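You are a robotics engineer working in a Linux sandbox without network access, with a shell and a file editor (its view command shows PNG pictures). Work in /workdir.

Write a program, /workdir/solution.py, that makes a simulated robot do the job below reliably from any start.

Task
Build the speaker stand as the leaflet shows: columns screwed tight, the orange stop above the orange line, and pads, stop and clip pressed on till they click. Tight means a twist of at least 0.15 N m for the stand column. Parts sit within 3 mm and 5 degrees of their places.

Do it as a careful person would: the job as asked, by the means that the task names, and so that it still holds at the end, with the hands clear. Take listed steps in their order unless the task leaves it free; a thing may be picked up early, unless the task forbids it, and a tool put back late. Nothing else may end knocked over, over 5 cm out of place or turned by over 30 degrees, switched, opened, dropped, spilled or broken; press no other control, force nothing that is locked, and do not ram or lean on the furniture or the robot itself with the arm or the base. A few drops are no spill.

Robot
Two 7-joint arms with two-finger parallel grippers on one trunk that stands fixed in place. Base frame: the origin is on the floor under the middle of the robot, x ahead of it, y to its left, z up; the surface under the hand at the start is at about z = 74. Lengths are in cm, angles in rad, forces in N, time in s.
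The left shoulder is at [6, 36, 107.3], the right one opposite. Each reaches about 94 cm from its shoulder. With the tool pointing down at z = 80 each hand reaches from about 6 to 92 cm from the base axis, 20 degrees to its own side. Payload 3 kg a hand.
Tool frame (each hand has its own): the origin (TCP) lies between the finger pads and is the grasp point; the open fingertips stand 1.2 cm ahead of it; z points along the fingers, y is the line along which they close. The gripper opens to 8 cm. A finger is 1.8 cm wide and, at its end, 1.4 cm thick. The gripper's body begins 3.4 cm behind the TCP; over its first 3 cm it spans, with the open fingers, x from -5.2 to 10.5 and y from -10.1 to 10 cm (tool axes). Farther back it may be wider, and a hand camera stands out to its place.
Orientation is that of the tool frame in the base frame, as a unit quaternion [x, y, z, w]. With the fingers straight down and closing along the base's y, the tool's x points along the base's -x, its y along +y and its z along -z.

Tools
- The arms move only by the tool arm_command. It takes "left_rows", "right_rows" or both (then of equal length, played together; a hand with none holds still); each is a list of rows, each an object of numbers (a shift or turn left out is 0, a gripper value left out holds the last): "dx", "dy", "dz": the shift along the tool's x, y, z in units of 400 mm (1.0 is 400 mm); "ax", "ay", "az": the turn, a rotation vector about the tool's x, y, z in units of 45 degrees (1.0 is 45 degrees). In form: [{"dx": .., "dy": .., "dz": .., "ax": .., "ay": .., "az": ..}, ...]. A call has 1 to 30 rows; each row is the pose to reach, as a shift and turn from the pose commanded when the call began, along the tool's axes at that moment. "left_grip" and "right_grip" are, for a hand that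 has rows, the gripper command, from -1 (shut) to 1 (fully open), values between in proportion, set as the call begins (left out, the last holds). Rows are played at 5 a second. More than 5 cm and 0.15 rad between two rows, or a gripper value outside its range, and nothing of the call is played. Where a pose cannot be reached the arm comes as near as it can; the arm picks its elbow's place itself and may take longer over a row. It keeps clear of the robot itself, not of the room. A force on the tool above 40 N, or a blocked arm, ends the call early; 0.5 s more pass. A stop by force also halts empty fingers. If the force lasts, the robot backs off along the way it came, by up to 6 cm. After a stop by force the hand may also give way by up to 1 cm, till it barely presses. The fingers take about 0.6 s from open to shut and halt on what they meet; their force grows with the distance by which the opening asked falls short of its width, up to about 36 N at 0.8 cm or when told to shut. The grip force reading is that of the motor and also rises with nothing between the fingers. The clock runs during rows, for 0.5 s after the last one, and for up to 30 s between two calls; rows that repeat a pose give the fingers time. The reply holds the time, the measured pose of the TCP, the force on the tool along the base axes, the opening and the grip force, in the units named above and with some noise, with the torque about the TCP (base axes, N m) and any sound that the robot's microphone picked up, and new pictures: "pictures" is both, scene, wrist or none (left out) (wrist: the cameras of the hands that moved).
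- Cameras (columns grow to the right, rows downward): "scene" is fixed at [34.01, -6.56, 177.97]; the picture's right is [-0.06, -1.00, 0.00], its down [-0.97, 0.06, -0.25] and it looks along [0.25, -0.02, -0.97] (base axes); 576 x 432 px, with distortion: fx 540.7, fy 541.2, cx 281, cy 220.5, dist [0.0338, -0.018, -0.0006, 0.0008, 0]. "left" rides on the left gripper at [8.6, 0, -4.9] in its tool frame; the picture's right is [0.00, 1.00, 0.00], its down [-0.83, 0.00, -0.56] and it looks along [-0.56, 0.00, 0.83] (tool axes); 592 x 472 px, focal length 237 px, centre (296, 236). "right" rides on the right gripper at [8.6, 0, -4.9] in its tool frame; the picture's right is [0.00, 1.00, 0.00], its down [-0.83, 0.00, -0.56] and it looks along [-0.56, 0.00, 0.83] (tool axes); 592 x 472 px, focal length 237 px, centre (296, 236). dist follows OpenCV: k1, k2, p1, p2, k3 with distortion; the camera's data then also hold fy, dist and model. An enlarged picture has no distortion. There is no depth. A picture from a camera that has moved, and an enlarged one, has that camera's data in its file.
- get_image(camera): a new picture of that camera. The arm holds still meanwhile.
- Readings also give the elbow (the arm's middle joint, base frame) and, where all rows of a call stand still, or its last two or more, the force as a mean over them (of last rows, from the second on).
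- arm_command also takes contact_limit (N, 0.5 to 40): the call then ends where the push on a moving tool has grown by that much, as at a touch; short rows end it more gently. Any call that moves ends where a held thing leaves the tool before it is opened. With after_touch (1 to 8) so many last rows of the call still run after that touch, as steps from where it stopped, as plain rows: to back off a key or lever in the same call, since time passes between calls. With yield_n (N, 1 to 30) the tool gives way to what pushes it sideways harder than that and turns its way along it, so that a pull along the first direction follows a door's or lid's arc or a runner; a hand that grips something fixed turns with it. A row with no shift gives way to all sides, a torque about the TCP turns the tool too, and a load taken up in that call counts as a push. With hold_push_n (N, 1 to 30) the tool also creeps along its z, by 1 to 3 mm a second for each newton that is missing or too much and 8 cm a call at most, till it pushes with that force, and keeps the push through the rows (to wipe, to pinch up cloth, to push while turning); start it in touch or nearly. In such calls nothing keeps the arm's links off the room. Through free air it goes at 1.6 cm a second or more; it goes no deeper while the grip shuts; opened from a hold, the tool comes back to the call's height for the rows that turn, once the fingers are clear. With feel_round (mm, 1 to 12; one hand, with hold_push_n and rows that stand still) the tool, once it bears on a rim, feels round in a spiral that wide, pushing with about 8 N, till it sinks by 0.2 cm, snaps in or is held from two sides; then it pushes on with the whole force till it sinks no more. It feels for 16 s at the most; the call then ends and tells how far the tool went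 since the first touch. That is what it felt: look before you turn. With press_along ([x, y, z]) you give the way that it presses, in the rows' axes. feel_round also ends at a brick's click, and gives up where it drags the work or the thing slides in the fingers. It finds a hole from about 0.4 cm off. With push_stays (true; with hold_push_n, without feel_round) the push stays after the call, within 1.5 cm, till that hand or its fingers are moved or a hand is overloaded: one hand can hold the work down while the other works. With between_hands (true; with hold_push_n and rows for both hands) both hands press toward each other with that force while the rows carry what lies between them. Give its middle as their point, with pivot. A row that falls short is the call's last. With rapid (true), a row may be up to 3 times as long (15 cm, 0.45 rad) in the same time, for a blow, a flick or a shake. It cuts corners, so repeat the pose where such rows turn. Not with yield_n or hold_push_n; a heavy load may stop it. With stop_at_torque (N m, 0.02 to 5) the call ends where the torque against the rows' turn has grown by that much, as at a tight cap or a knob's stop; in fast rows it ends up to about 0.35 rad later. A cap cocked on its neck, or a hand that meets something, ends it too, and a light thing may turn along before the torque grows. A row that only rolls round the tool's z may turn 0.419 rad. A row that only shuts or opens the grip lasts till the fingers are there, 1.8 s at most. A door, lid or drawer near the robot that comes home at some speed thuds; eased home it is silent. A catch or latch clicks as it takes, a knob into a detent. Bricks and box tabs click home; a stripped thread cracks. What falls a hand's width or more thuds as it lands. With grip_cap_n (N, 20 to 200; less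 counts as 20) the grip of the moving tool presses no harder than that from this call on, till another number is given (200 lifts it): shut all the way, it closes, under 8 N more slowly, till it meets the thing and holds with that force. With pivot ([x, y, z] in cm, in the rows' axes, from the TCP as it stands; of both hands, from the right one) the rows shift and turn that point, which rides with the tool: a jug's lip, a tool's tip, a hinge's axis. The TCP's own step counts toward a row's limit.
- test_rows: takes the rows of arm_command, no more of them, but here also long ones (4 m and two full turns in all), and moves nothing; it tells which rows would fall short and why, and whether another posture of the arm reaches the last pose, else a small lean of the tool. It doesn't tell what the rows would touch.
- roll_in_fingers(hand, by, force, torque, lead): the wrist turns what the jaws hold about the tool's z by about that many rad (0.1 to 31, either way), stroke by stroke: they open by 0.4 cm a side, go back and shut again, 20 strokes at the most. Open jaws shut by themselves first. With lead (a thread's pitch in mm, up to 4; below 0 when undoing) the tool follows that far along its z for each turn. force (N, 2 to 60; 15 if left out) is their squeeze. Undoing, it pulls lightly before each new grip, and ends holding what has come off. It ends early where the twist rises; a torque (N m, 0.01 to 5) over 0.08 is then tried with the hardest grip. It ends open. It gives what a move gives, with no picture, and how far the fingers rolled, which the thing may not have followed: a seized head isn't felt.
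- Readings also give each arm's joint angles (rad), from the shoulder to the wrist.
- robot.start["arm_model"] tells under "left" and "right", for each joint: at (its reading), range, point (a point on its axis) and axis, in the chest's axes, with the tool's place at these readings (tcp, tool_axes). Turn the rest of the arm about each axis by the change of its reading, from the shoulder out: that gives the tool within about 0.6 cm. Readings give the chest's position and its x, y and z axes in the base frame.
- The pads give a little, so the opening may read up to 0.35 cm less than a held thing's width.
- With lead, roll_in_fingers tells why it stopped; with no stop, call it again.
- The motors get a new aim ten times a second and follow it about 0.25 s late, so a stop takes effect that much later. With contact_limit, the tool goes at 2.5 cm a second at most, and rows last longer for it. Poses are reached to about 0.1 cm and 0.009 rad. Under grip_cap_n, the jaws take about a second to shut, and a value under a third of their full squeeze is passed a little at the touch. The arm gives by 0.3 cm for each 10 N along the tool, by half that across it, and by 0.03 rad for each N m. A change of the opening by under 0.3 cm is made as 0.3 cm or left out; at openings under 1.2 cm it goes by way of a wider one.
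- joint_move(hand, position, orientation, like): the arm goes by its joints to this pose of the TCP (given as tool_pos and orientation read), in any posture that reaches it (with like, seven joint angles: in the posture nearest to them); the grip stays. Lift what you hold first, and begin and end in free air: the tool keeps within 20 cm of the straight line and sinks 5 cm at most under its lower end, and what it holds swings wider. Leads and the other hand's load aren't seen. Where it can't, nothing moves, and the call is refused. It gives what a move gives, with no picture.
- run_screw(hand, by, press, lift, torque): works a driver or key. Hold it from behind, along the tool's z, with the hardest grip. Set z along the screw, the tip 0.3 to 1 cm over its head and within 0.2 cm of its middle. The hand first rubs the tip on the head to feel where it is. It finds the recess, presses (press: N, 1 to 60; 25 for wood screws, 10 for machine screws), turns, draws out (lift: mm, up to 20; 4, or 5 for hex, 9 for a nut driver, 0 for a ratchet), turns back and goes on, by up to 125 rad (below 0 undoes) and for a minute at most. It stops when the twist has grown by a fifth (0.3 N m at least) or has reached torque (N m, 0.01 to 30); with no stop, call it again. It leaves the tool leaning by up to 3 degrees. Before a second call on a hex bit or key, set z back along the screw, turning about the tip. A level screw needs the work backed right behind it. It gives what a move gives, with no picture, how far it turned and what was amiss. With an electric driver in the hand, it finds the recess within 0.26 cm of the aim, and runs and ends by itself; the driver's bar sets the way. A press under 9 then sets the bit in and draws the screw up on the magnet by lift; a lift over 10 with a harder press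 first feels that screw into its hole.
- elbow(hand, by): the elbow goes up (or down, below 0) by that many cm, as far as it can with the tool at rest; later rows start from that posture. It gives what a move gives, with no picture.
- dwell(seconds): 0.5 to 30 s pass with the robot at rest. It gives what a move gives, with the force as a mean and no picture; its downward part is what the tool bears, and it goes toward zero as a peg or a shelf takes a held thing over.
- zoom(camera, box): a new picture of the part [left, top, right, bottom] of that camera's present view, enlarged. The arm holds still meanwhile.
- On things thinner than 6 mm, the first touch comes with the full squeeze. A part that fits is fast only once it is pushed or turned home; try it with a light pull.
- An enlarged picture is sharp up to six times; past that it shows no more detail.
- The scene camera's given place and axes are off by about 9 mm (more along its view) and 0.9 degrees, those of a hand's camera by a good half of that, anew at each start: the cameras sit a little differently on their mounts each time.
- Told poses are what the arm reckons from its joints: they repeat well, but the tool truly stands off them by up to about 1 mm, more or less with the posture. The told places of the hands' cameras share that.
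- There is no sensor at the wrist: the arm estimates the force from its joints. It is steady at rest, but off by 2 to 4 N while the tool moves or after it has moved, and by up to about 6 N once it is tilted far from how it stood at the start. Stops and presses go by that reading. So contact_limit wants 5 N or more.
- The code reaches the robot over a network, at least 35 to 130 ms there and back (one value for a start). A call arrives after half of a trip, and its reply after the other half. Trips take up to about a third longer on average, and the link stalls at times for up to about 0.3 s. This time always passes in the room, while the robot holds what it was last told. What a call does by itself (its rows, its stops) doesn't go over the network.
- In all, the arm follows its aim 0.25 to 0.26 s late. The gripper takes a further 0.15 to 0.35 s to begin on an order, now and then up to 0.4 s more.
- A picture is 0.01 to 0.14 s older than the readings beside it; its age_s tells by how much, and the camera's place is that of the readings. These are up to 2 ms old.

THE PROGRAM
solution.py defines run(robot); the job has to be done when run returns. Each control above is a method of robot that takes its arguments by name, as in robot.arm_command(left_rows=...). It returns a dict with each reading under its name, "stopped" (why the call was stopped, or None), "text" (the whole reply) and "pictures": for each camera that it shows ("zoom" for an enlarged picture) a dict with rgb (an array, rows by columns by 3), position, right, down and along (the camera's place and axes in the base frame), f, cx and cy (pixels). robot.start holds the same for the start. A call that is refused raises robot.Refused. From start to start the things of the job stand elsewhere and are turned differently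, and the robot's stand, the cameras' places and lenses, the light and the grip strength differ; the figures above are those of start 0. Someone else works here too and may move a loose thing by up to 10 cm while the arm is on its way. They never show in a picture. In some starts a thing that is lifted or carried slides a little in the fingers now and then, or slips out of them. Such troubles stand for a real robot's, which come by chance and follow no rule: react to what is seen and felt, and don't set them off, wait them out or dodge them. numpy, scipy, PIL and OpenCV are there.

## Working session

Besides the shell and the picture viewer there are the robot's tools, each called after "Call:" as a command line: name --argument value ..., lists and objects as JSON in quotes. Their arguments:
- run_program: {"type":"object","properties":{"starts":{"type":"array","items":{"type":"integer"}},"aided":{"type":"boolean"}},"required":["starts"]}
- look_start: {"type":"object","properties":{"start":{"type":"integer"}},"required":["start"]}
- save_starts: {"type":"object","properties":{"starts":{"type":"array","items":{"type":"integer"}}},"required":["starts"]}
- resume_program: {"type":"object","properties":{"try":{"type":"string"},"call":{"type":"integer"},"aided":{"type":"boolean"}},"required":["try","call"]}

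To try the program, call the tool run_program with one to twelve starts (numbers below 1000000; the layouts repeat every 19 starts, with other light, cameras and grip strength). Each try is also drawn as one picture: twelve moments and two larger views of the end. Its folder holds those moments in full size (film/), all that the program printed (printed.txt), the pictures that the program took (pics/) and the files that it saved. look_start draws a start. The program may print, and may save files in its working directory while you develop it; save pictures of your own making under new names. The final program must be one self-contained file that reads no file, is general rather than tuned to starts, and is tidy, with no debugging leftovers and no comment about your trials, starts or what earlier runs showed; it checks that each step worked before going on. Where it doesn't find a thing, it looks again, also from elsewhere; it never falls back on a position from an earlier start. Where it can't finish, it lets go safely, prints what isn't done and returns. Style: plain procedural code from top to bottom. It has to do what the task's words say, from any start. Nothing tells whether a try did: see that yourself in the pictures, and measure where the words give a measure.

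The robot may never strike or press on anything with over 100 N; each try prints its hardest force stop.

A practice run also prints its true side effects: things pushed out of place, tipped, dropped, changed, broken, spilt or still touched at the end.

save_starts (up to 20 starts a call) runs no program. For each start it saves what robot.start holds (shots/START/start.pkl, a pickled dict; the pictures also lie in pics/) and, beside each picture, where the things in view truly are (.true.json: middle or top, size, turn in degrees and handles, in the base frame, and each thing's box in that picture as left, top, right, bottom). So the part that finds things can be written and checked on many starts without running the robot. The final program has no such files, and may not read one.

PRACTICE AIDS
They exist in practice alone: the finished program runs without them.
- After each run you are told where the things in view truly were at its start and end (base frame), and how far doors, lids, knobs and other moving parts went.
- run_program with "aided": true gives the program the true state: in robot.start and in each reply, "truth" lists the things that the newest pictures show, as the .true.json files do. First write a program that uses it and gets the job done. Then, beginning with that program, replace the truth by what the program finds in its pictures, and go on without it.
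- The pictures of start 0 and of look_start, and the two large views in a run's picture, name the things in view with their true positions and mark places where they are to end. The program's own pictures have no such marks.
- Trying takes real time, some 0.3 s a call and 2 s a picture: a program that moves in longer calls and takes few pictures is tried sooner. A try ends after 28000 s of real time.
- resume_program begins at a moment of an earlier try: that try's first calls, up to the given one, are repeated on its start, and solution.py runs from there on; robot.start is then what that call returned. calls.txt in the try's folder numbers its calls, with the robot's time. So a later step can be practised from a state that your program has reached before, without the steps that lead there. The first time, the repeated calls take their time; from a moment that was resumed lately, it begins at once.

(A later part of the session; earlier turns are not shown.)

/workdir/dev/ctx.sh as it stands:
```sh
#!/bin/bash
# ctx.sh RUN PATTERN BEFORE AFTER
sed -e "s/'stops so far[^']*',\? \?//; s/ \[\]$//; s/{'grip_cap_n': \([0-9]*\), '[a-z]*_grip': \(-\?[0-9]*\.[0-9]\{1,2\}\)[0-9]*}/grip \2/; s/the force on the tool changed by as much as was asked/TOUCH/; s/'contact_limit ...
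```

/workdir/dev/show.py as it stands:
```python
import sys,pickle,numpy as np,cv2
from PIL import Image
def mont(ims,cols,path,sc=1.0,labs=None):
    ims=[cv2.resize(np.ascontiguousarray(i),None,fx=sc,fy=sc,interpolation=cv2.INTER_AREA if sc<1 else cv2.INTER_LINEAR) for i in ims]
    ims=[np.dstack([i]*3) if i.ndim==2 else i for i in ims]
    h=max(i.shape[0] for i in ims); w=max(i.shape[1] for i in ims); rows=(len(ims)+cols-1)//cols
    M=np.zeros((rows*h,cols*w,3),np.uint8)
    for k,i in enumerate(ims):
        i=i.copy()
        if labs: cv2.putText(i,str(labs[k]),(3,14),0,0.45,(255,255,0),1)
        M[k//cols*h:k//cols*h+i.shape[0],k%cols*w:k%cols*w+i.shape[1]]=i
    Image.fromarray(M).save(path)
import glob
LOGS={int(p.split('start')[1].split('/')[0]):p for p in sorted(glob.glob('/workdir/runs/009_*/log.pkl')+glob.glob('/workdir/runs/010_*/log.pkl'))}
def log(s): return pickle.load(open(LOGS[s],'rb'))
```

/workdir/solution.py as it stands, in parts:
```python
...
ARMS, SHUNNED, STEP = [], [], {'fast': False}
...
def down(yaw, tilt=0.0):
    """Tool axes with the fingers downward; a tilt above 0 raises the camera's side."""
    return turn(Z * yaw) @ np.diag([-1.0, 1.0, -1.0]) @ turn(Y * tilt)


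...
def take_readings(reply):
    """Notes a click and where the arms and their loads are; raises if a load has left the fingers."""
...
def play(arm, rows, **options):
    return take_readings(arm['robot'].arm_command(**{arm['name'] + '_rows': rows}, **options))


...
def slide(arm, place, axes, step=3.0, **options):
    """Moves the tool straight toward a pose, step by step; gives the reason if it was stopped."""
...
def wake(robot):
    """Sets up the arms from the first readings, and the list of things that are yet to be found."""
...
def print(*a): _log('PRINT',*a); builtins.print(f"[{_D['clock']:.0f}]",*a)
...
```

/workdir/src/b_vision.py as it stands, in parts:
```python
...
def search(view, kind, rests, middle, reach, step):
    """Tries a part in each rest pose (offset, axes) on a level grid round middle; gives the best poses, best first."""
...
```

```bash
cd /workdir; grep -h "out of reach" runs/0{12,13,14,15,22}_*/out.txt | sed 's/.*(row [0-9]*: //; s/; short.*//; s/(1 is at.*//' | sort | uniq -c; grep -H "out of reach" runs/0{12,13,14,15,22}_*/out.txt | grep -v 022_start40 | sed 's/runs.//; s/.out.txt//; s/F \[.*(row [0-9]*: //; s/(1 is at the shoulder)//' | cut -c1-170 | head -50
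```

```text
     42 joint 1 at its end 
      8 the arm is stretched
     16 the arm would meet the other arm
013_start2:  86.5 #47       . l 23  [64.64, -12.17, 89.67] yaw -19 tilt 0.23 the arm is stretched; short by 0.3 cm and 0.105 rad)']
013_start2:  87.5 #48       . l 20  [64.33, -12.03, 89.71] yaw -23 tilt 0.24 the arm is stretched; short by 0.2 cm and 0.052 rad)']
013_start2:  88.2 #49       . l 19  [64.05, -12.05, 89.72] yaw -26 tilt 0.25 the arm is stretched; short by 0.2 cm and 0.052 rad)']
013_start2:  89.3 #50       . l 3  [63.88, -11.9, 92.64] yaw -26 tilt 0.25 the arm is stretched; short by 3.0 cm and 0.0 rad)']
013_start2:  90.0 #51       . l 2  [63.79, -11.81, 93.71] yaw -26 tilt 0.25 the arm is stretched; short by 1.9 cm and 0.0 rad)']
013_start2:  90.8 #52       . l 2  [63.71, -11.84, 94.35] yaw -26 tilt 0.25 the arm is stretched; short by 1.9 cm and 0.0 rad)']
013_start2:  91.5 #53       . l 2  [63.58, -11.67, 95.29] yaw -26 tilt 0.25 the arm is stretched; short by 1.1 cm and 0.0 rad)']
013_start2:  92.3 #54       . l 1  [63.5, -11.62, 96.36] yaw -26 tilt 0.25 the arm is stretched; short by 2.3 cm and 0.0 rad)']
015_start0:1316.1 #551       . r 4  [66.38, -16.52, 99.17] yaw 30 tilt -0.50 the arm would meet the other arm; short by 2.0 cm and 0.0 rad)']
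015_start0:1316.9 #552       . r 4  [66.37, -16.54, 99.13] yaw 30 tilt -0.49 the arm would meet the other arm; short by 2.6 cm and 0.0 rad)']
015_start0:1317.7 #553       . r 4  [66.37, -16.54, 99.14] yaw 30 tilt -0.49 the arm would meet the other arm; short by 2.6 cm and 0.0 rad)']
015_start0:1628.9 #740       . l 3  [65.9, -2.18, 97.33] yaw -20 tilt -0.01 the arm would meet the other arm; short by 2.7 cm and 0.0 rad)']
015_start1:1095.0 #448       . l 23  [42.43, -13.98, 104.54] yaw -58 tilt -0.48 the arm would meet the other arm; short by 2.3 cm and 0.035 rad)']
015_start14: 992.6 #429       . l 17  [49.72, 4.73, 104.42] yaw -27 tilt -0.22 the arm would meet the other arm; short by 1.5 cm and 0.017 rad)']
015_start17:1116.3 #493       . r 6  [43.01, -6.75, 104.29] yaw 30 tilt -0.50 the arm would meet the other arm; short by 2.4 cm and 0.0 rad)']
015_start17:1117.1 #494       . r 6  [43.01, -6.74, 104.31] yaw 30 tilt -0.50 the arm would meet the other arm; short by 2.6 cm and 0.0 rad)']
015_start17:1117.8 #495       . r 6  [43.01, -6.74, 104.31] yaw 30 tilt -0.50 the arm would meet the other arm; short by 2.6 cm and 0.0 rad)']
015_start3:1210.7 #502       . r 16  [57.35, -8.39, 103.24] yaw 44 tilt -0.48 the arm would meet the other arm; short by 1.3 cm and 0.035 rad)']
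015_start3:1353.8 #591       . l 3  [57.64, 7.23, 97.63] yaw -22 tilt -0.01 the arm would meet the other arm; short by 2.3 cm and 0.0 rad)']
015_start8:1611.5 #670       . l 22  [66.36, -8.58, 99.82] yaw -58 tilt -0.49 the arm would meet the other arm; short by 1.6 cm and 0.035 rad)', 'stops so far: 1, the har
015_start8:1747.5 #759       . l 3  [61.65, -7.96, 97.35] yaw -20 tilt -0.01 the arm would meet the other arm; short by 2.6 cm and 0.0 rad)', 'stops so far: 1, the hardes
022_start37:1134.2 #498       . r 11  [56.44, -23.22, 100.02] yaw 3 tilt -0.48 the arm would meet the other arm; short by 1.0 cm and 0.017 rad)']
022_start38:1311.8 #613       . l 21  [64.8, -3.84, 99.97] yaw -56 tilt -0.49 the arm would meet the other arm; short by 1.6 cm and 0.035 rad)']
022_start46:1324.7 #569       . l 22  [61.37, -10.68, 100.13] yaw -86 tilt -0.50 the arm would meet the other arm; short by 1.0 cm and 0.017 rad)']grep: runs/012_*/out.txt: No such file or directory
grep: runs/012_*/out.txt: No such file or directory
```

```bash
cd /workdir; dev/ctx.sh 022_start36 "did not get hold" 32 0 330 | head -20; head -3 runs/022_start40/calls.txt | cut -c1-300; sed -n 461p runs/022_start40/calls.txt | cut -c1-300; python3 dev/ol.py a 2 1.0 022_start36 15 16 17 22
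```

```text
 139.2 #82. r 1 grip -1.0 [64.69, -39.68, 76.64] yaw -61 tilt -0.27 F [-1.9, 1.1, 1.2] o 2.55 
 140.2 #83. r 2  [64.68, -39.7, 79.11] yaw -61 tilt -0.27 F [-1.9, 1.3, 0.5] o 2.55 
 141.1 #84. r 1  [64.65, -39.74, 81.62] yaw -61 tilt -0.27 F [-1.1, 0.4, 1.1] o 2.55 
 146.3 #85. r 23  [52.49, -18.66, 82.06] yaw 64 tilt 0.51 F [-1.9, 2.0, 0.1] o 2.55 
 150.1 #86. r 16  [42.56, -1.96, 81.63] yaw 151 tilt 1.05 F [0.5, 2.3, 3.1] o 2.55 
 150.8 #87. r 1  [42.57, -1.93, 80.06] yaw 150 tilt 1.05 F [0.2, 2.6, 3.6] o 2.55 
 155.1 #88. r 19 {cl: 6} [42.53, -2.01, 77.84] yaw 150 tilt 1.05 F [0.5, 2.5, 3.8] o 2.55 ['TOUCH']
 156.3 #89. r 1 grip -0.08 [42.54, -2.01, 77.84] yaw 150 tilt 1.05 F [0.8, 2.4, 3.6] o 3.65 
 157.8 #90. r 5  [42.55, -2.08, 83.83] yaw 151 tilt 1.05 F [0.1, 2.4, 2.4] o 3.65 
 160.2 #91. r 7  [42.6, -2.01, 102.56] yaw 151 tilt 1.05 F [0.6, 1.9, 2.8] o 3.65 
 165.2 #92. r 22  [41.4, -5.2, 102.64] yaw 42 tilt 0.15 F [-1.5, 0.6, -0.6] o 3.65 
 166.9 #93. r 1 grip 1.0 [41.38, -5.21, 102.65] yaw 42 tilt 0.15 F [-1.4, 0.2, -0.7] o 8.0 
 166.9 #94   scan clip v16 n=70 0.75 [31.8, -8.9, 75.3] err [-10.15, -6.39, -1.49] dyaw -62.5 tilt 90.0/0 | 0.72 [43.3, -2.3, 75.3] err [0.02, 0.21, -0.07] dyaw -0.3 tilt 0.4/0 | 0.60 [41.7, 5.8, 75.3] err [-2.26, 7.07, -1.5] dyaw 89.4 tilt 90.0/0
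 166.9 #94   plan take the clip 10.2 left [31.8, -8.9, 75.3] yaw 180 tilt -0.26 -> yaw -120 tilt 1.05 w 1.6
 194.5 #95. r 15  [40.04, -50.01, 102.72] yaw 0 tilt 0.00 F [-0.7, -0.4, 1.1] o 8.0 
 195.2 #96. r 1  [40.02, -49.97, 99.97] yaw -0 tilt 0.00 F [-0.6, -0.6, 0.6] o 8.0 
 200.4 #97. l 23  [34.46, -0.26, 100.01] yaw -154 tilt -0.23 F [1.7, 0.4, -0.9] o 8.0 
 201.8 #98. l 4  [33.39, -8.84, 100.06] yaw 180 tilt -0.26 F [0.4, 0.0, -0.7] o 8.0 
 203.6 #99. l 6  [33.37, -8.95, 82.16] yaw 180 tilt -0.26 F [1.0, 0.2, 0.0] o 8.0 
 205.1 #100. l 1 grip -0.32 [33.4, -8.92, 82.24] yaw 180 tilt -0.27 F [0.8, 0.6, -1.2] o 2.74 
1 3.0 s arm_command
2 4.0 s arm_command
3 5.6 s arm_command
461 1086.6 s arm_command
```

View /workdir/pics/a.png

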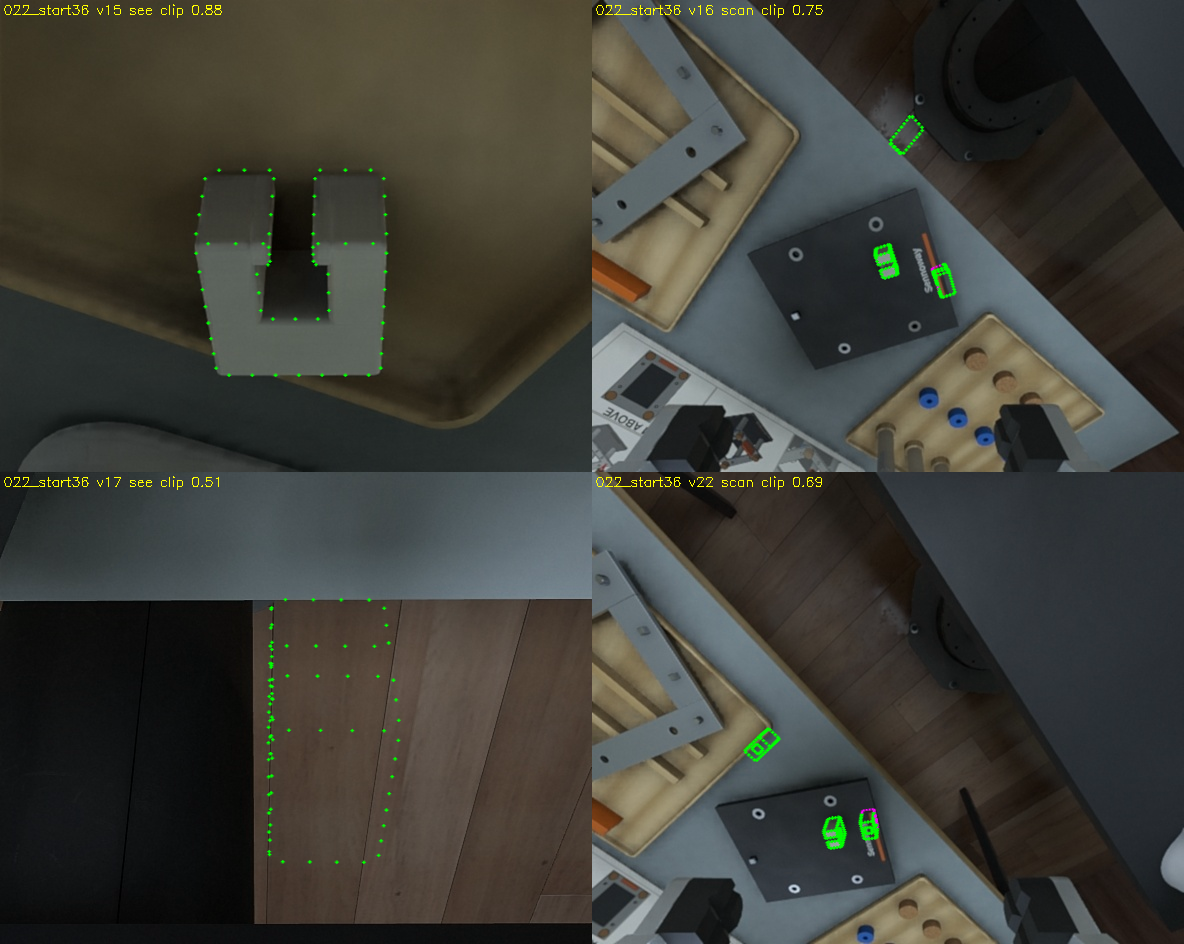

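```bash
cd /workdir; cat > dev/x1.py <<'EOF'
def run(robot):
    wake(robot); L,R=ARMS
    def q(r,tag): print(tag,np.round(r['right_joint angles'],2).tolist(),r['right_tool_pos'],r['right_elbow'],round(r['clock']),[l[:140] for l in r['text'].split('\n') if not l.startswith(('left_','right_','chest','clock'))])
    q(robot.start,'start')
    slide(L,np.array([40,50,100.]),down(0))
    seq=[(40,-50,100,0,0),(75,-51,100,113,.52),(74.6,-50.7,101,-12,.15),(74.6,-44.8,100,37,-.26),(58,-13,97,105,1.05),(40,-50,100,0,0),(72,-17,97,0,0),(40,-50,100,0,0),(52.5,-50,100,105,0),(64,-4.8,95,13,0),(54,17,95,135,-.26),(40,-50,100,0,0)]
    for x,y,z,yaw,t in seq:
        slide(R,np.array([x,y,z],float),down(np.radians(yaw),t)); q(play(R,[{}]),f'{x,y,yaw}')
    for like in ([2.6,0.4,-2.8,2.5,0,0.9,0],[-0.4,0,0,2.5,0,0.9,-0.4],[-2.6,0.4,2.4,2.5,0,0.9,0]):
        try:
            r=take_readings(robot.joint_move(hand='right',position=[40,-50,100],orientation=[0,1,0,0],like=like)); q(r,'jm')
        except robot.Refused as e: print('refused',e)
        for x,y,z,yaw,t in seq[8:]:
            slide(R,np.array([x,y,z],float),down(np.radians(yaw),t)); q(play(R,[{}]),f'  {x,y,yaw}')
EOF
cat src/*.py dev/x1.py > solution.py; grep -E "\. r " runs/022_start40/out.txt | awk '$1>260' | sed 's/{.*}//' | awk '{print $1,$6,$7,$8,$10,$12}' | awk 'NR%6==0' | head -40
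```

```text
268.5 [71.83, 5.5, 85.4] 90 0.00
278.1 [72.09, -16.97, 83.94] 58 -0.01
286.0 [71.93, -16.83, 88.71] 58 -0.02
357.8 [72.03, -16.88, 82.31] -111 -0.01
454.3 [62.6, -19.11, 99.99] 60 0.00
463.5 [62.58, -19.01, 82.58] 60 0.00
569.7 [62.63, -19.01, 100.04] -60 0.00
892.6 [62.17, 11.33, 79.16] 90 0.00
904.1 [72.0, -16.82, 87.14] 57 -0.00
915.0 [71.9, -16.79, 89.99] 57 -0.01
927.3 [62.34, 5.26, 75.82] -60 -0.00
938.1 [62.69, -18.93, 86.73] 58 -0.00
965.5 [62.74, -18.98, 89.19] 60 -0.00
1055.9 [52.75, -50.53, 82.76] 105 -0.02
1067.9 [64.42, -4.75, 89.0] 13 -0.02
1076.6 [64.29, -4.77, 85.3] 13 -0.01
1089.6 [56.37, 11.0, 97.32] 103 -0.20
1099.6 [56.18, 11.16, 97.32] 104 -0.21
1109.5 [56.13, 11.23, 97.41] 106 -0.22
1119.3 [56.12, 11.29, 97.42] 108 -0.23
1129.2 [56.26, 11.32, 97.51] 110 -0.23
1139.2 [56.39, 11.36, 97.56] 111 -0.24
1149.3 [56.58, 11.37, 97.67] 112 -0.24
```

Call:
run_program --starts '[2]' --aided true

```text
start 2: the program ran to its end; ended at 134 s after 52 calls; force stops 0; side effects: none; picture: runs/023_start2/film.png
truly, at the start (base frame, cm): stand base plate middle [65.9, -11.3, 75.1], turned 103.0 degrees; top frame middle [59.2, -48.6, 76.3], turned -165.0 degrees; damper ring middle [61.9, 23.4, 75.1], turned -89.0 degrees; damper ring middle [62.1, 17.4, 75.1], turned -89.0 degrees; damper ring middle [62.2, 11.4, 75.1], turned -89.0 degrees; damper ring middle [62.3, 5.4, 75.1], turned -89.0 degrees; stand column middle [71.4, 23.6, 79.6], turned -89.0 degrees; cork pad middle [52.9, 23.2, 75.1], turned -89.0 degrees; stand column middle [71.6, 17.6, 79.6], turned -89.0 degrees; cork pad middle [53.1, 17.2, 75.1], turned -89.0 degrees; stand column middle [71.7, 11.6, 79.6], turned -89.0 degrees; cork pad middle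 [53.2, 11.2, 75.1], turned -89.0 degrees; stand column middle [71.8, 5.6, 79.6], turned -89.0 degrees; cork pad middle [53.3, 5.2, 75.1], turned -89.0 degrees; front stop middle [76.3, -35.8, 75.7], turned -92.0 degrees; cable clip middle [75.3, -51.4, 75.2], turned -67.0 degrees
truly, at the end (base frame, cm): stand base plate middle [65.9, -11.3, 75.1], turned 103.0 degrees; top frame middle [59.2, -48.6, 76.3], turned -165.0 degrees; damper ring middle [61.9, 23.4, 75.1], turned -89.0 degrees; damper ring middle [62.1, 17.4, 75.1], turned -89.0 degrees; damper ring middle [62.2, 11.4, 75.1], turned -89.0 degrees; damper ring middle [62.3, 5.4, 75.1], turned -89.0 degrees; stand column middle [71.4, 23.6, 79.6], turned -89.0 degrees; cork pad middle [52.9, 23.2, 75.1], turned -89.0 degrees; stand column middle [71.6, 17.6, 79.6], turned -89.0 degrees; cork pad middle [53.1, 17.2, 75.1], turned -89.0 degrees; stand column middle [71.7, 11.6, 79.6], turned -89.0 degrees; cork pad middle [53.2, 11.2, 75.1], turned -89.0 degrees; stand column middle [71.8, 5.6, 79.6], turned -89.0 degrees; cork pad middle [53.3, 5.2, 75.1], turned -89.0 degrees; front stop middle [76.3, -35.8, 75.7], turned -92.0 degrees; cable clip middle [75.3, -51.4, 75.2], turned -67.0 degrees
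low a turn about the tool's z of: [3.316, -4.014]"]
jm [2.38, 0.49, -2.76, 2.73, 0.23, 0.89, -0.57] [39.98, -50.02, 100.03] [2.21, -28.1, 138.8] 67 []
  (52.5, -50, 105) [2.11, 0.13, -2.4, 2.38, 0.11, 0.86, -2.2] [52.46, -49.97, 100.01] [11.78, -34.92, 139.41] 71 ["right joints allow a turn about the tool's z of: [4.887, -1.396]"]
  (64, -4.8, 13) [2.77, -0.78, -2.07, 1.71, -0.76, 1.12, 0.7] [63.95, -4.81, 95.04] [32.0, -38.41, 126.88] 76 ["right joints allow a turn about the tool's z of: [1.396, -4.538]"]
  (54, 17, 135) [2.86, -1.38, -1.59, 1.62, -1.3, 1.37, -0.42] [56.75, 10.7, 94.94] [38.09, -36.8, 113.22] 80 ["right joints allow a turn about the tool's z of: [2.443, -3.142]"]
  (40, -50, 0) [0.99, -1.41, -1.18, 2.61, -1.16, 1.62, 0.49] [40.35, -50.07, 99.98] [-4.59, -65.8, 115.41] 86 ["right joints allow a turn about the tool's z of: [3.316, -4.189]"]
jm [-0.4, -0.46, 0.01, 2.74, 0.0, 0.87, -0.39] [40.02, -50.01, 100.02] [-0.08, -33.4, 139.3] 89 []
  (52.5, -50, 105) [-0.1, -0.09, -0.19, 2.37, -0.02, 0.86, -2.11] [52.47, -50.03, 99.93] [11.01, -38.1, 139.51] 93 ["right joints allow a turn about the tool's z of: [4.189, -1.571]"]
  (64, -4.8, 13) [0.41, 0.46, 0.1, 1.75, -0.06, 0.93, 0.3] [63.95, -4.76, 95.11] [25.2, -26.82, 132.0] 98 ["right joints allow a turn about the tool's z of: [1.92, -4.363]"]
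  (54, 17, 135) [0.31, 0.73, 0.62, 1.48, -0.16, 1.03, -1.48] [54.0, 17.0, 95.05] [29.39, -23.49, 126.3] 103 ["right joints allow a turn about the tool's z of: [3.84, -2.443]"]
  (40, -50, 0) [-0.62, -0.47, 0.24, 2.73, 0.14, 0.87, -0.5] [40.08, -50.05, 99.93] [1.3, -30.2, 139.11] 108 ["right joints allow a turn about the tool's z of: [3.316, -4.014]"]
jm [-2.63, 0.71, 2.24, 2.7, -0.64, 1.03, 0.11] [40.02, -49.95, 99.97] [-5.4, -49.79, 134.59] 114 []
  (52.5, -50, 105) [-1.9, 0.8, 1.74, 2.31, -0.86, 1.18, -1.5] [52.46, -50.08, 100.0] [6.61, -59.08, 130.32] 118 ["right joints allow a turn about the tool's z of: [4.014, -2.269]"]
  (64, -4.8, 13) [-0.28, 0.68, 0.93, 1.73, -0.62, 1.06, 0.63] [63.77, -4.75, 94.85] [30.59, -36.2, 128.79] 122 ["right joints allow a turn about the tool's z of: [1.571, -4.538]"]
  (54, 17, 135) [-0.04, 1.12, 1.25, 1.43, -0.82, 1.23, -1.16] [54.05, 16.99, 95.07] [35.8, -29.29, 118.8] 127 ["right joints allow a turn about the tool's z of: [3.665, -2.618]"]
  (40, -50, 0) [-2.42, 0.92, 2.08, 2.66, -0.85, 1.21, 0.27] [40.15, -49.89, 100.29] [-6.42, -56.41, 129.59] 134 ["right joints allow a turn about the tool's z of: [2.094, -4.189]"]
```

```bash
cd /workdir; head -14 runs/023_start2/printed.txt | cut -c1-130
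```

```text
start [0.27, -0.07, 0.1, 2.33, 0.01, 0.88, 0.36] [52.33, -18.07, 100.51] [11.6, -33.58, 139.39] 0 []
(40, -50, 0) [-0.08, -0.48, -0.32, 2.73, -0.19, 0.88, -0.24] [39.99, -49.97, 100.0] [-1.91, -37.9, 138.9] 7 ["right joints allow a
(75, -51, 113) [0.05, 0.44, -0.22, 1.74, -0.52, 0.75, -1.76] [75.0, -51.0, 100.0] [26.9, -36.79, 132.38] 12 ["right joints allow a
(74.6, -50.7, -12) [0.05, 0.68, -0.38, 1.25, 0.23, 1.4, -0.12] [74.62, -50.72, 101.02] [31.91, -37.79, 127.1] 18 ["right joints al
(74.6, -44.8, 37) [-0.02, 0.42, -0.16, 1.74, 0.34, 0.83, -1.02] [74.6, -44.81, 100.0] [26.21, -37.68, 132.9] 21 ["right joints all
(58, -13, 105) [0.77, 0.45, -0.09, 1.85, -0.88, 1.49, -0.76] [57.95, -13.0, 97.06] [21.61, -21.7, 132.21] 26 ["right joints allow 
(40, -50, 0) [0.11, -0.52, -0.51, 2.72, -0.32, 0.9, -0.15] [40.07, -49.98, 100.05] [-2.91, -41.0, 138.29] 32 ["right joints allow 
(72, -17, 0) [0.48, 0.53, -0.24, 1.6, 0.14, 1.03, 0.19] [72.02, -17.1, 97.16] [27.2, -27.29, 130.49] 36 ["right joints allow a tur
(40, -50, 0) [0.12, -0.52, -0.52, 2.73, -0.32, 0.9, -0.14] [39.87, -49.9, 99.8] [-3.12, -41.19, 138.19] 42 ["right joints allow a 
(52.5, -50, 105) [0.65, -0.16, -0.94, 2.37, -0.17, 0.87, -2.0] [52.5, -49.94, 99.98] [9.9, -41.33, 139.3] 47 ["right joints allow 
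(64, -4.8, 13) [1.01, 0.53, -0.6, 1.75, 0.35, 0.96, 0.05] [63.9, -4.8, 95.02] [21.49, -19.9, 131.09] 51 ["right joints allow a tur
(54, 17, 135) [0.8, 0.64, -0.03, 1.46, 0.32, 1.07, -1.73] [54.03, 17.0, 95.08] [23.9, -17.89, 127.71] 56 ["right joints allow a tu
(40, -50, 0) [0.04, -0.48, -0.44, 2.72, -0.26, 0.89, -0.19] [40.27, -50.06, 99.78] [-2.02, -39.91, 138.69] 62 ["right joints allow
jm [2.38, 0.49, -2.76, 2.73, 0.23, 0.89, -0.57] [39.98, -50.02, 100.03] [2.21, -28.1, 138.8] 67 []
```

```bash
cd /workdir; for d in runs/0*_start*; do [ -f $d/out.txt ] && grep -m1 -B3 "held frame" $d/out.txt | sed 's/{.*}//' | awk -v d=${d#runs/} 'NR==2{printf "%s z=%s o=%s | ", d, $8, $18} NR==4{sub(/.*shares/,""); print}'; done 2>/dev/null | cut -c1-200; grep -h "slipped\|badly" runs/0*/out.txt | cut -c1-100; grep -h "  held" runs/01[345]*/out.txt runs/022*/out.txt | python3 -c "
import sys,re,collections,numpy as np
D=collections.defaultdict(list)
for l in sys.stdin:
    m=re.search(r'held (\w+) v\d+ shares \[(.*?)\]',l); D[m.group(1)].append(max(map(float,m.group(2).split(','))))
for k,v in D.items(): print(k,len(v),np.sort(v)[:6],np.median(v))"
```

```text
015_start0 z=77.04] o=3.47 |  [0.72, 0.46, 0.71, 0.18] moved [0.09, -0.14, -0.06] offset [0.04, 6.64, 1.21] err [-0.03, -0.06, 0.08] dyaw 0.1 tilt 0.2/0
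015_start1 z=77.06] o=3.46 |  [0.64, 0.49, 0.44, 0.24] moved [-0.01, 0.06, 0.01] offset [-0.09, 6.84, 1.25] err [-0.14, 0.06, -0.03] dyaw 0.1 tilt 0.5/0
015_start14 z=77.0] o=3.49 |  [0.62, 0.62, 0.19, 0.21] moved [0.01, 0.07, 0.06] offset [-0.01, 6.87, 1.25] err [0.03, 0.12, -0.02] dyaw -0.2 tilt 0.4/0
015_start17 z=77.04] o=3.46 |  [0.72, 0.25, 0.29, 0.27] moved [0.07, -0.15, -0.0] offset [0.02, 6.63, 1.26] err [-0.1, -0.15, 0.02] dyaw 0.0 tilt 0.3/0
015_start3 z=77.16] o=3.46 |  [0.67, 0.39, 0.41, 0.23] moved [0.05, 0.2, -0.02] offset [0.08, 6.9, 1.3] err [-0.04, 0.05, -0.03] dyaw 0.5 tilt 2.2/2
015_start8 z=77.05] o=3.47 |  [0.72, 0.43, 0.72, 0.25] moved [0.01, -0.21, -0.03] offset [0.02, -6.88, 1.24] err [0.07, -0.16, 0.03] dyaw -0.6 tilt 0.6/0
022_start36 z=77.07] o=3.48 |  [0.69, 0.69, 0.44, 0.23] moved [-0.05, -0.15, 0.03] offset [-0.02, 6.56, 1.28] err [0.16, 0.14, 0.04] dyaw 0.1 tilt 0.6/0
022_start37 z=77.06] o=3.48 |  [0.7, 0.46, 0.7, 0.18] moved [0.02, 0.02, -0.11] offset [0.02, -6.66, 1.14] err [0.02, 0.15, 0.1] dyaw 0.3 tilt 0.4/0
022_start38 z=77.01] o=3.47 |  [0.67, 0.42, 0.67, 0.22] moved [0.07, 0.06, -0.02] offset [0.07, 6.78, 1.22] err [0.19, 0.03, -0.01] dyaw 0.2 tilt 0.2/0
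022_start40 z=76.74] o=3.47 |  [0.71, 0.71, 0.5, 0.37] moved [0.09, 0.06, -0.04] offset [-0.01, -6.74, 1.21] err [-0.02, -0.15, 0.14] dyaw -0.5 tilt 1.8/2
022_start46 z=77.01] o=3.48 |  [0.3, 0.37, 0.21, 0.37] moved [0.01, 0.19, 0.46] offset [0.02, -6.57, 1.75] err [-0.09, 0.23, 0.3] dyaw 0.9 tilt 2.2/5
022_start47 z=76.74] o=3.45 |  [0.7, 0.28, 0.7, 0.17] moved [0.01, 0.04, -0.07] offset [0.02, 6.75, 1.21] err [-0.02, 0.06, -0.01] dyaw -0.1 tilt 1.9/2
 255.0 #136 PRINT Trying again: the clip slipped out of the fingers.
1171.3 #464 PRINT Trying again: the frame slipped out of the fingers.
 249.5 #130 PRINT Trying again: the column slipped out of the fingers.
1198.1 #482 PRINT Trying again: the frame slipped out of the fingers.
clip 40 [0.4  0.44 0.5  0.55 0.56 0.57] 0.8
column 157 [0.57 0.59 0.59 0.62 0.62 0.63] 0.72
ring 145 [0.7  0.71 0.71 0.72 0.72 0.72] 0.79
frame 41 [0.37 0.51 0.62 0.62 0.64 0.67] 0.72
pad 94 [0.64 0.65 0.66 0.67 0.67 0.69] 0.755
stop 24 [0.88 0.88 0.89 0.9  0.9  0.9 ] 0.935
```

```bash
cd /workdir; grep -l "frame slipped" runs/0*/out.txt; for r in $(grep -l "frame slipped" runs/01*/out.txt); do dev/ctx.sh $(basename $(dirname $r)) "frame slipped" 16 1 200; done; for r in $(grep -l "clip slipped\|column slipped" runs/01*/out.txt); do echo $r; dev/ctx.sh $(basename $(dirname $r)) "slipped" 5 0 200; done; python3 dev/ol.py a 2 1.0 022_start46 129 136
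```

```text
runs/015_start0/out.txt
runs/022_start46/out.txt
1146.5 #450    held frame v124 shares [0.72, 0.46, 0.71, 0.18] moved [0.09, -0.14, -0.06] offset [0.04, 6.64, 1.21] err [-0.03, -0.06, 0.08] dyaw 0.1 tilt 0.2/0
1148.2 #451. r 4  [65.95, -46.39, 89.08] yaw 0 tilt 0.01 F [0.5, -3.1, -3.9] o 3.47 
1153.2 #452. r 22  [72.96, -5.55, 89.17] yaw 159 tilt 0.01 F [0.0, -5.0, -2.9] o 3.47 
1153.2 #453    see plate v125 share 0.69 moved [0.11, 0.16, 0.05] err [0.08, -0.01, 0.04] dyaw 0.6 tilt 0.2/0
1154.4 #454. r 1  [73.0, -5.37, 87.09] yaw 160 tilt 0.01 F [1.3, -3.8, -3.2] o 3.47 
1154.4 #455    held frame v126 shares [0.78, 0.35, 0.25, 0.25] moved [0.12, 0.24, 0.05] offset [0.16, 6.89, 1.25] err [-0.0, -0.1, 0.02] dyaw -0.2 tilt 0.2/0
1154.4 #456    see plate v127 share 0.74 moved [-0.02, 0.0, 0.01] err [0.06, -0.01, 0.05] dyaw 0.7 tilt 0.2/0
1155.9 #457. r 1  [72.81, -5.05, 87.04] yaw 160 tilt 0.01 F [1.4, -4.3, -4.3] o 3.47 
1155.9 #458    held frame v128 shares [0.78, 0.78, 0.46, 0.28] moved [-0.0, -0.0, 0.04] offset [0.16, 6.89, 1.29] err [0.01, -0.08, -0.05] dyaw -0.2 tilt 0.2/0
1155.9 #459    see plate v129 share 0.76 moved [0.01, -0.0, -0.03] err [0.07, -0.01, 0.02] dyaw 0.7 tilt 0.2/0
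1157.5 #460. r 2  [72.82, -5.04, 86.5] yaw 160 tilt 0.01 F [-0.1, -3.9, -2.7] o 3.47 
1158.3 #461. r 1  [72.84, -5.15, 86.51] yaw 160 tilt 0.01 F [-0.5, -3.6, -3.1] o 3.47 
1159.1 #462. r 1  [72.89, -5.1, 86.52] yaw 159 tilt 0.01 F [-1.1, -3.8, -3.4] o 3.47 
1161.7 #463. r 10 {cl: 6} [72.86, -5.11, 85.12] yaw 160 tilt 0.01 F [-2.5, -4.8, -3.8] o 3.47 
1161.7 #463    seat frame [-0.02, 0.01, 0.0] tilt 0.1 
1171.3 #464. r 5 {push: 8, 'feel_round': 4} [73.49, -4.76, 86.67] yaw 159 tilt 0.02 F [-0.5, -2.4, -0.4] o 0.0 ['went: [0.61, 0.33, 1.6]', 'the held thing left the tool']
1171.3 #464 PRINT Trying again: the frame slipped out of the fingers.
1172.9 #465. r 5  [73.46, -4.73, 92.64] yaw 159 tilt 0.02 F [-0.3, -2.5, -1.3] o 0.0 
runs/014_start2/out.txt
 247.6 #132. r 12 {cl: 10} [65.65, -11.36, 77.08] yaw 0 tilt -0.26 F [-1.0, 0.5, 0.3] o 3.9 
 248.6 #133. r 1 grip -1.0 [65.65, -11.36, 77.09] yaw 0 tilt -0.26 F [-1.0, 0.7, 0.4] o 2.56 
 249.5 #134. r 2  [65.64, -11.43, 79.5] yaw 0 tilt -0.26 F [-0.6, 0.4, 0.0] o 2.56 
 250.3 #135. r 1  [65.59, -11.4, 80.04] yaw 0 tilt -0.26 F [-0.9, 1.1, -0.5] o 2.56 
 255.0 #136. r 23  [66.14, -10.95, 80.16] yaw 86 tilt 0.80 F [-2.0, 0.3, 0.7] o 0.0 ['the held thing left the tool']
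 255.0 #136 PRINT Trying again: the clip slipped out of the fingers.
runs/015_start17/out.txt
 243.3 #126    see column v27 share 0.69 moved [0.02, -0.01, -0.02] err [0.09, -0.15, -0.06] tilt 0.2/0
 244.2 #127. l 1  [64.31, 34.04, 85.35] yaw -60 tilt -0.00 F [-0.3, -0.4, 1.0] o 3.46 
 247.1 #128. l 12 {cl: 10} [64.25, 34.22, 81.95] yaw -60 tilt -0.00 F [-0.7, -0.5, 1.3] o 3.46 
 248.3 #129. l 1 grip -1.0 [64.25, 34.22, 81.97] yaw -60 tilt -0.00 F [-0.8, -0.5, 1.5] o 2.3 
 249.5 #130. l 2  [64.18, 34.26, 84.47] yaw -60 tilt -0.00 F [-0.8, -0.6, 0.6] o 0.72 ['the held thing left the tool']
 249.5 #130 PRINT Trying again: the column slipped out of the fingers.
```

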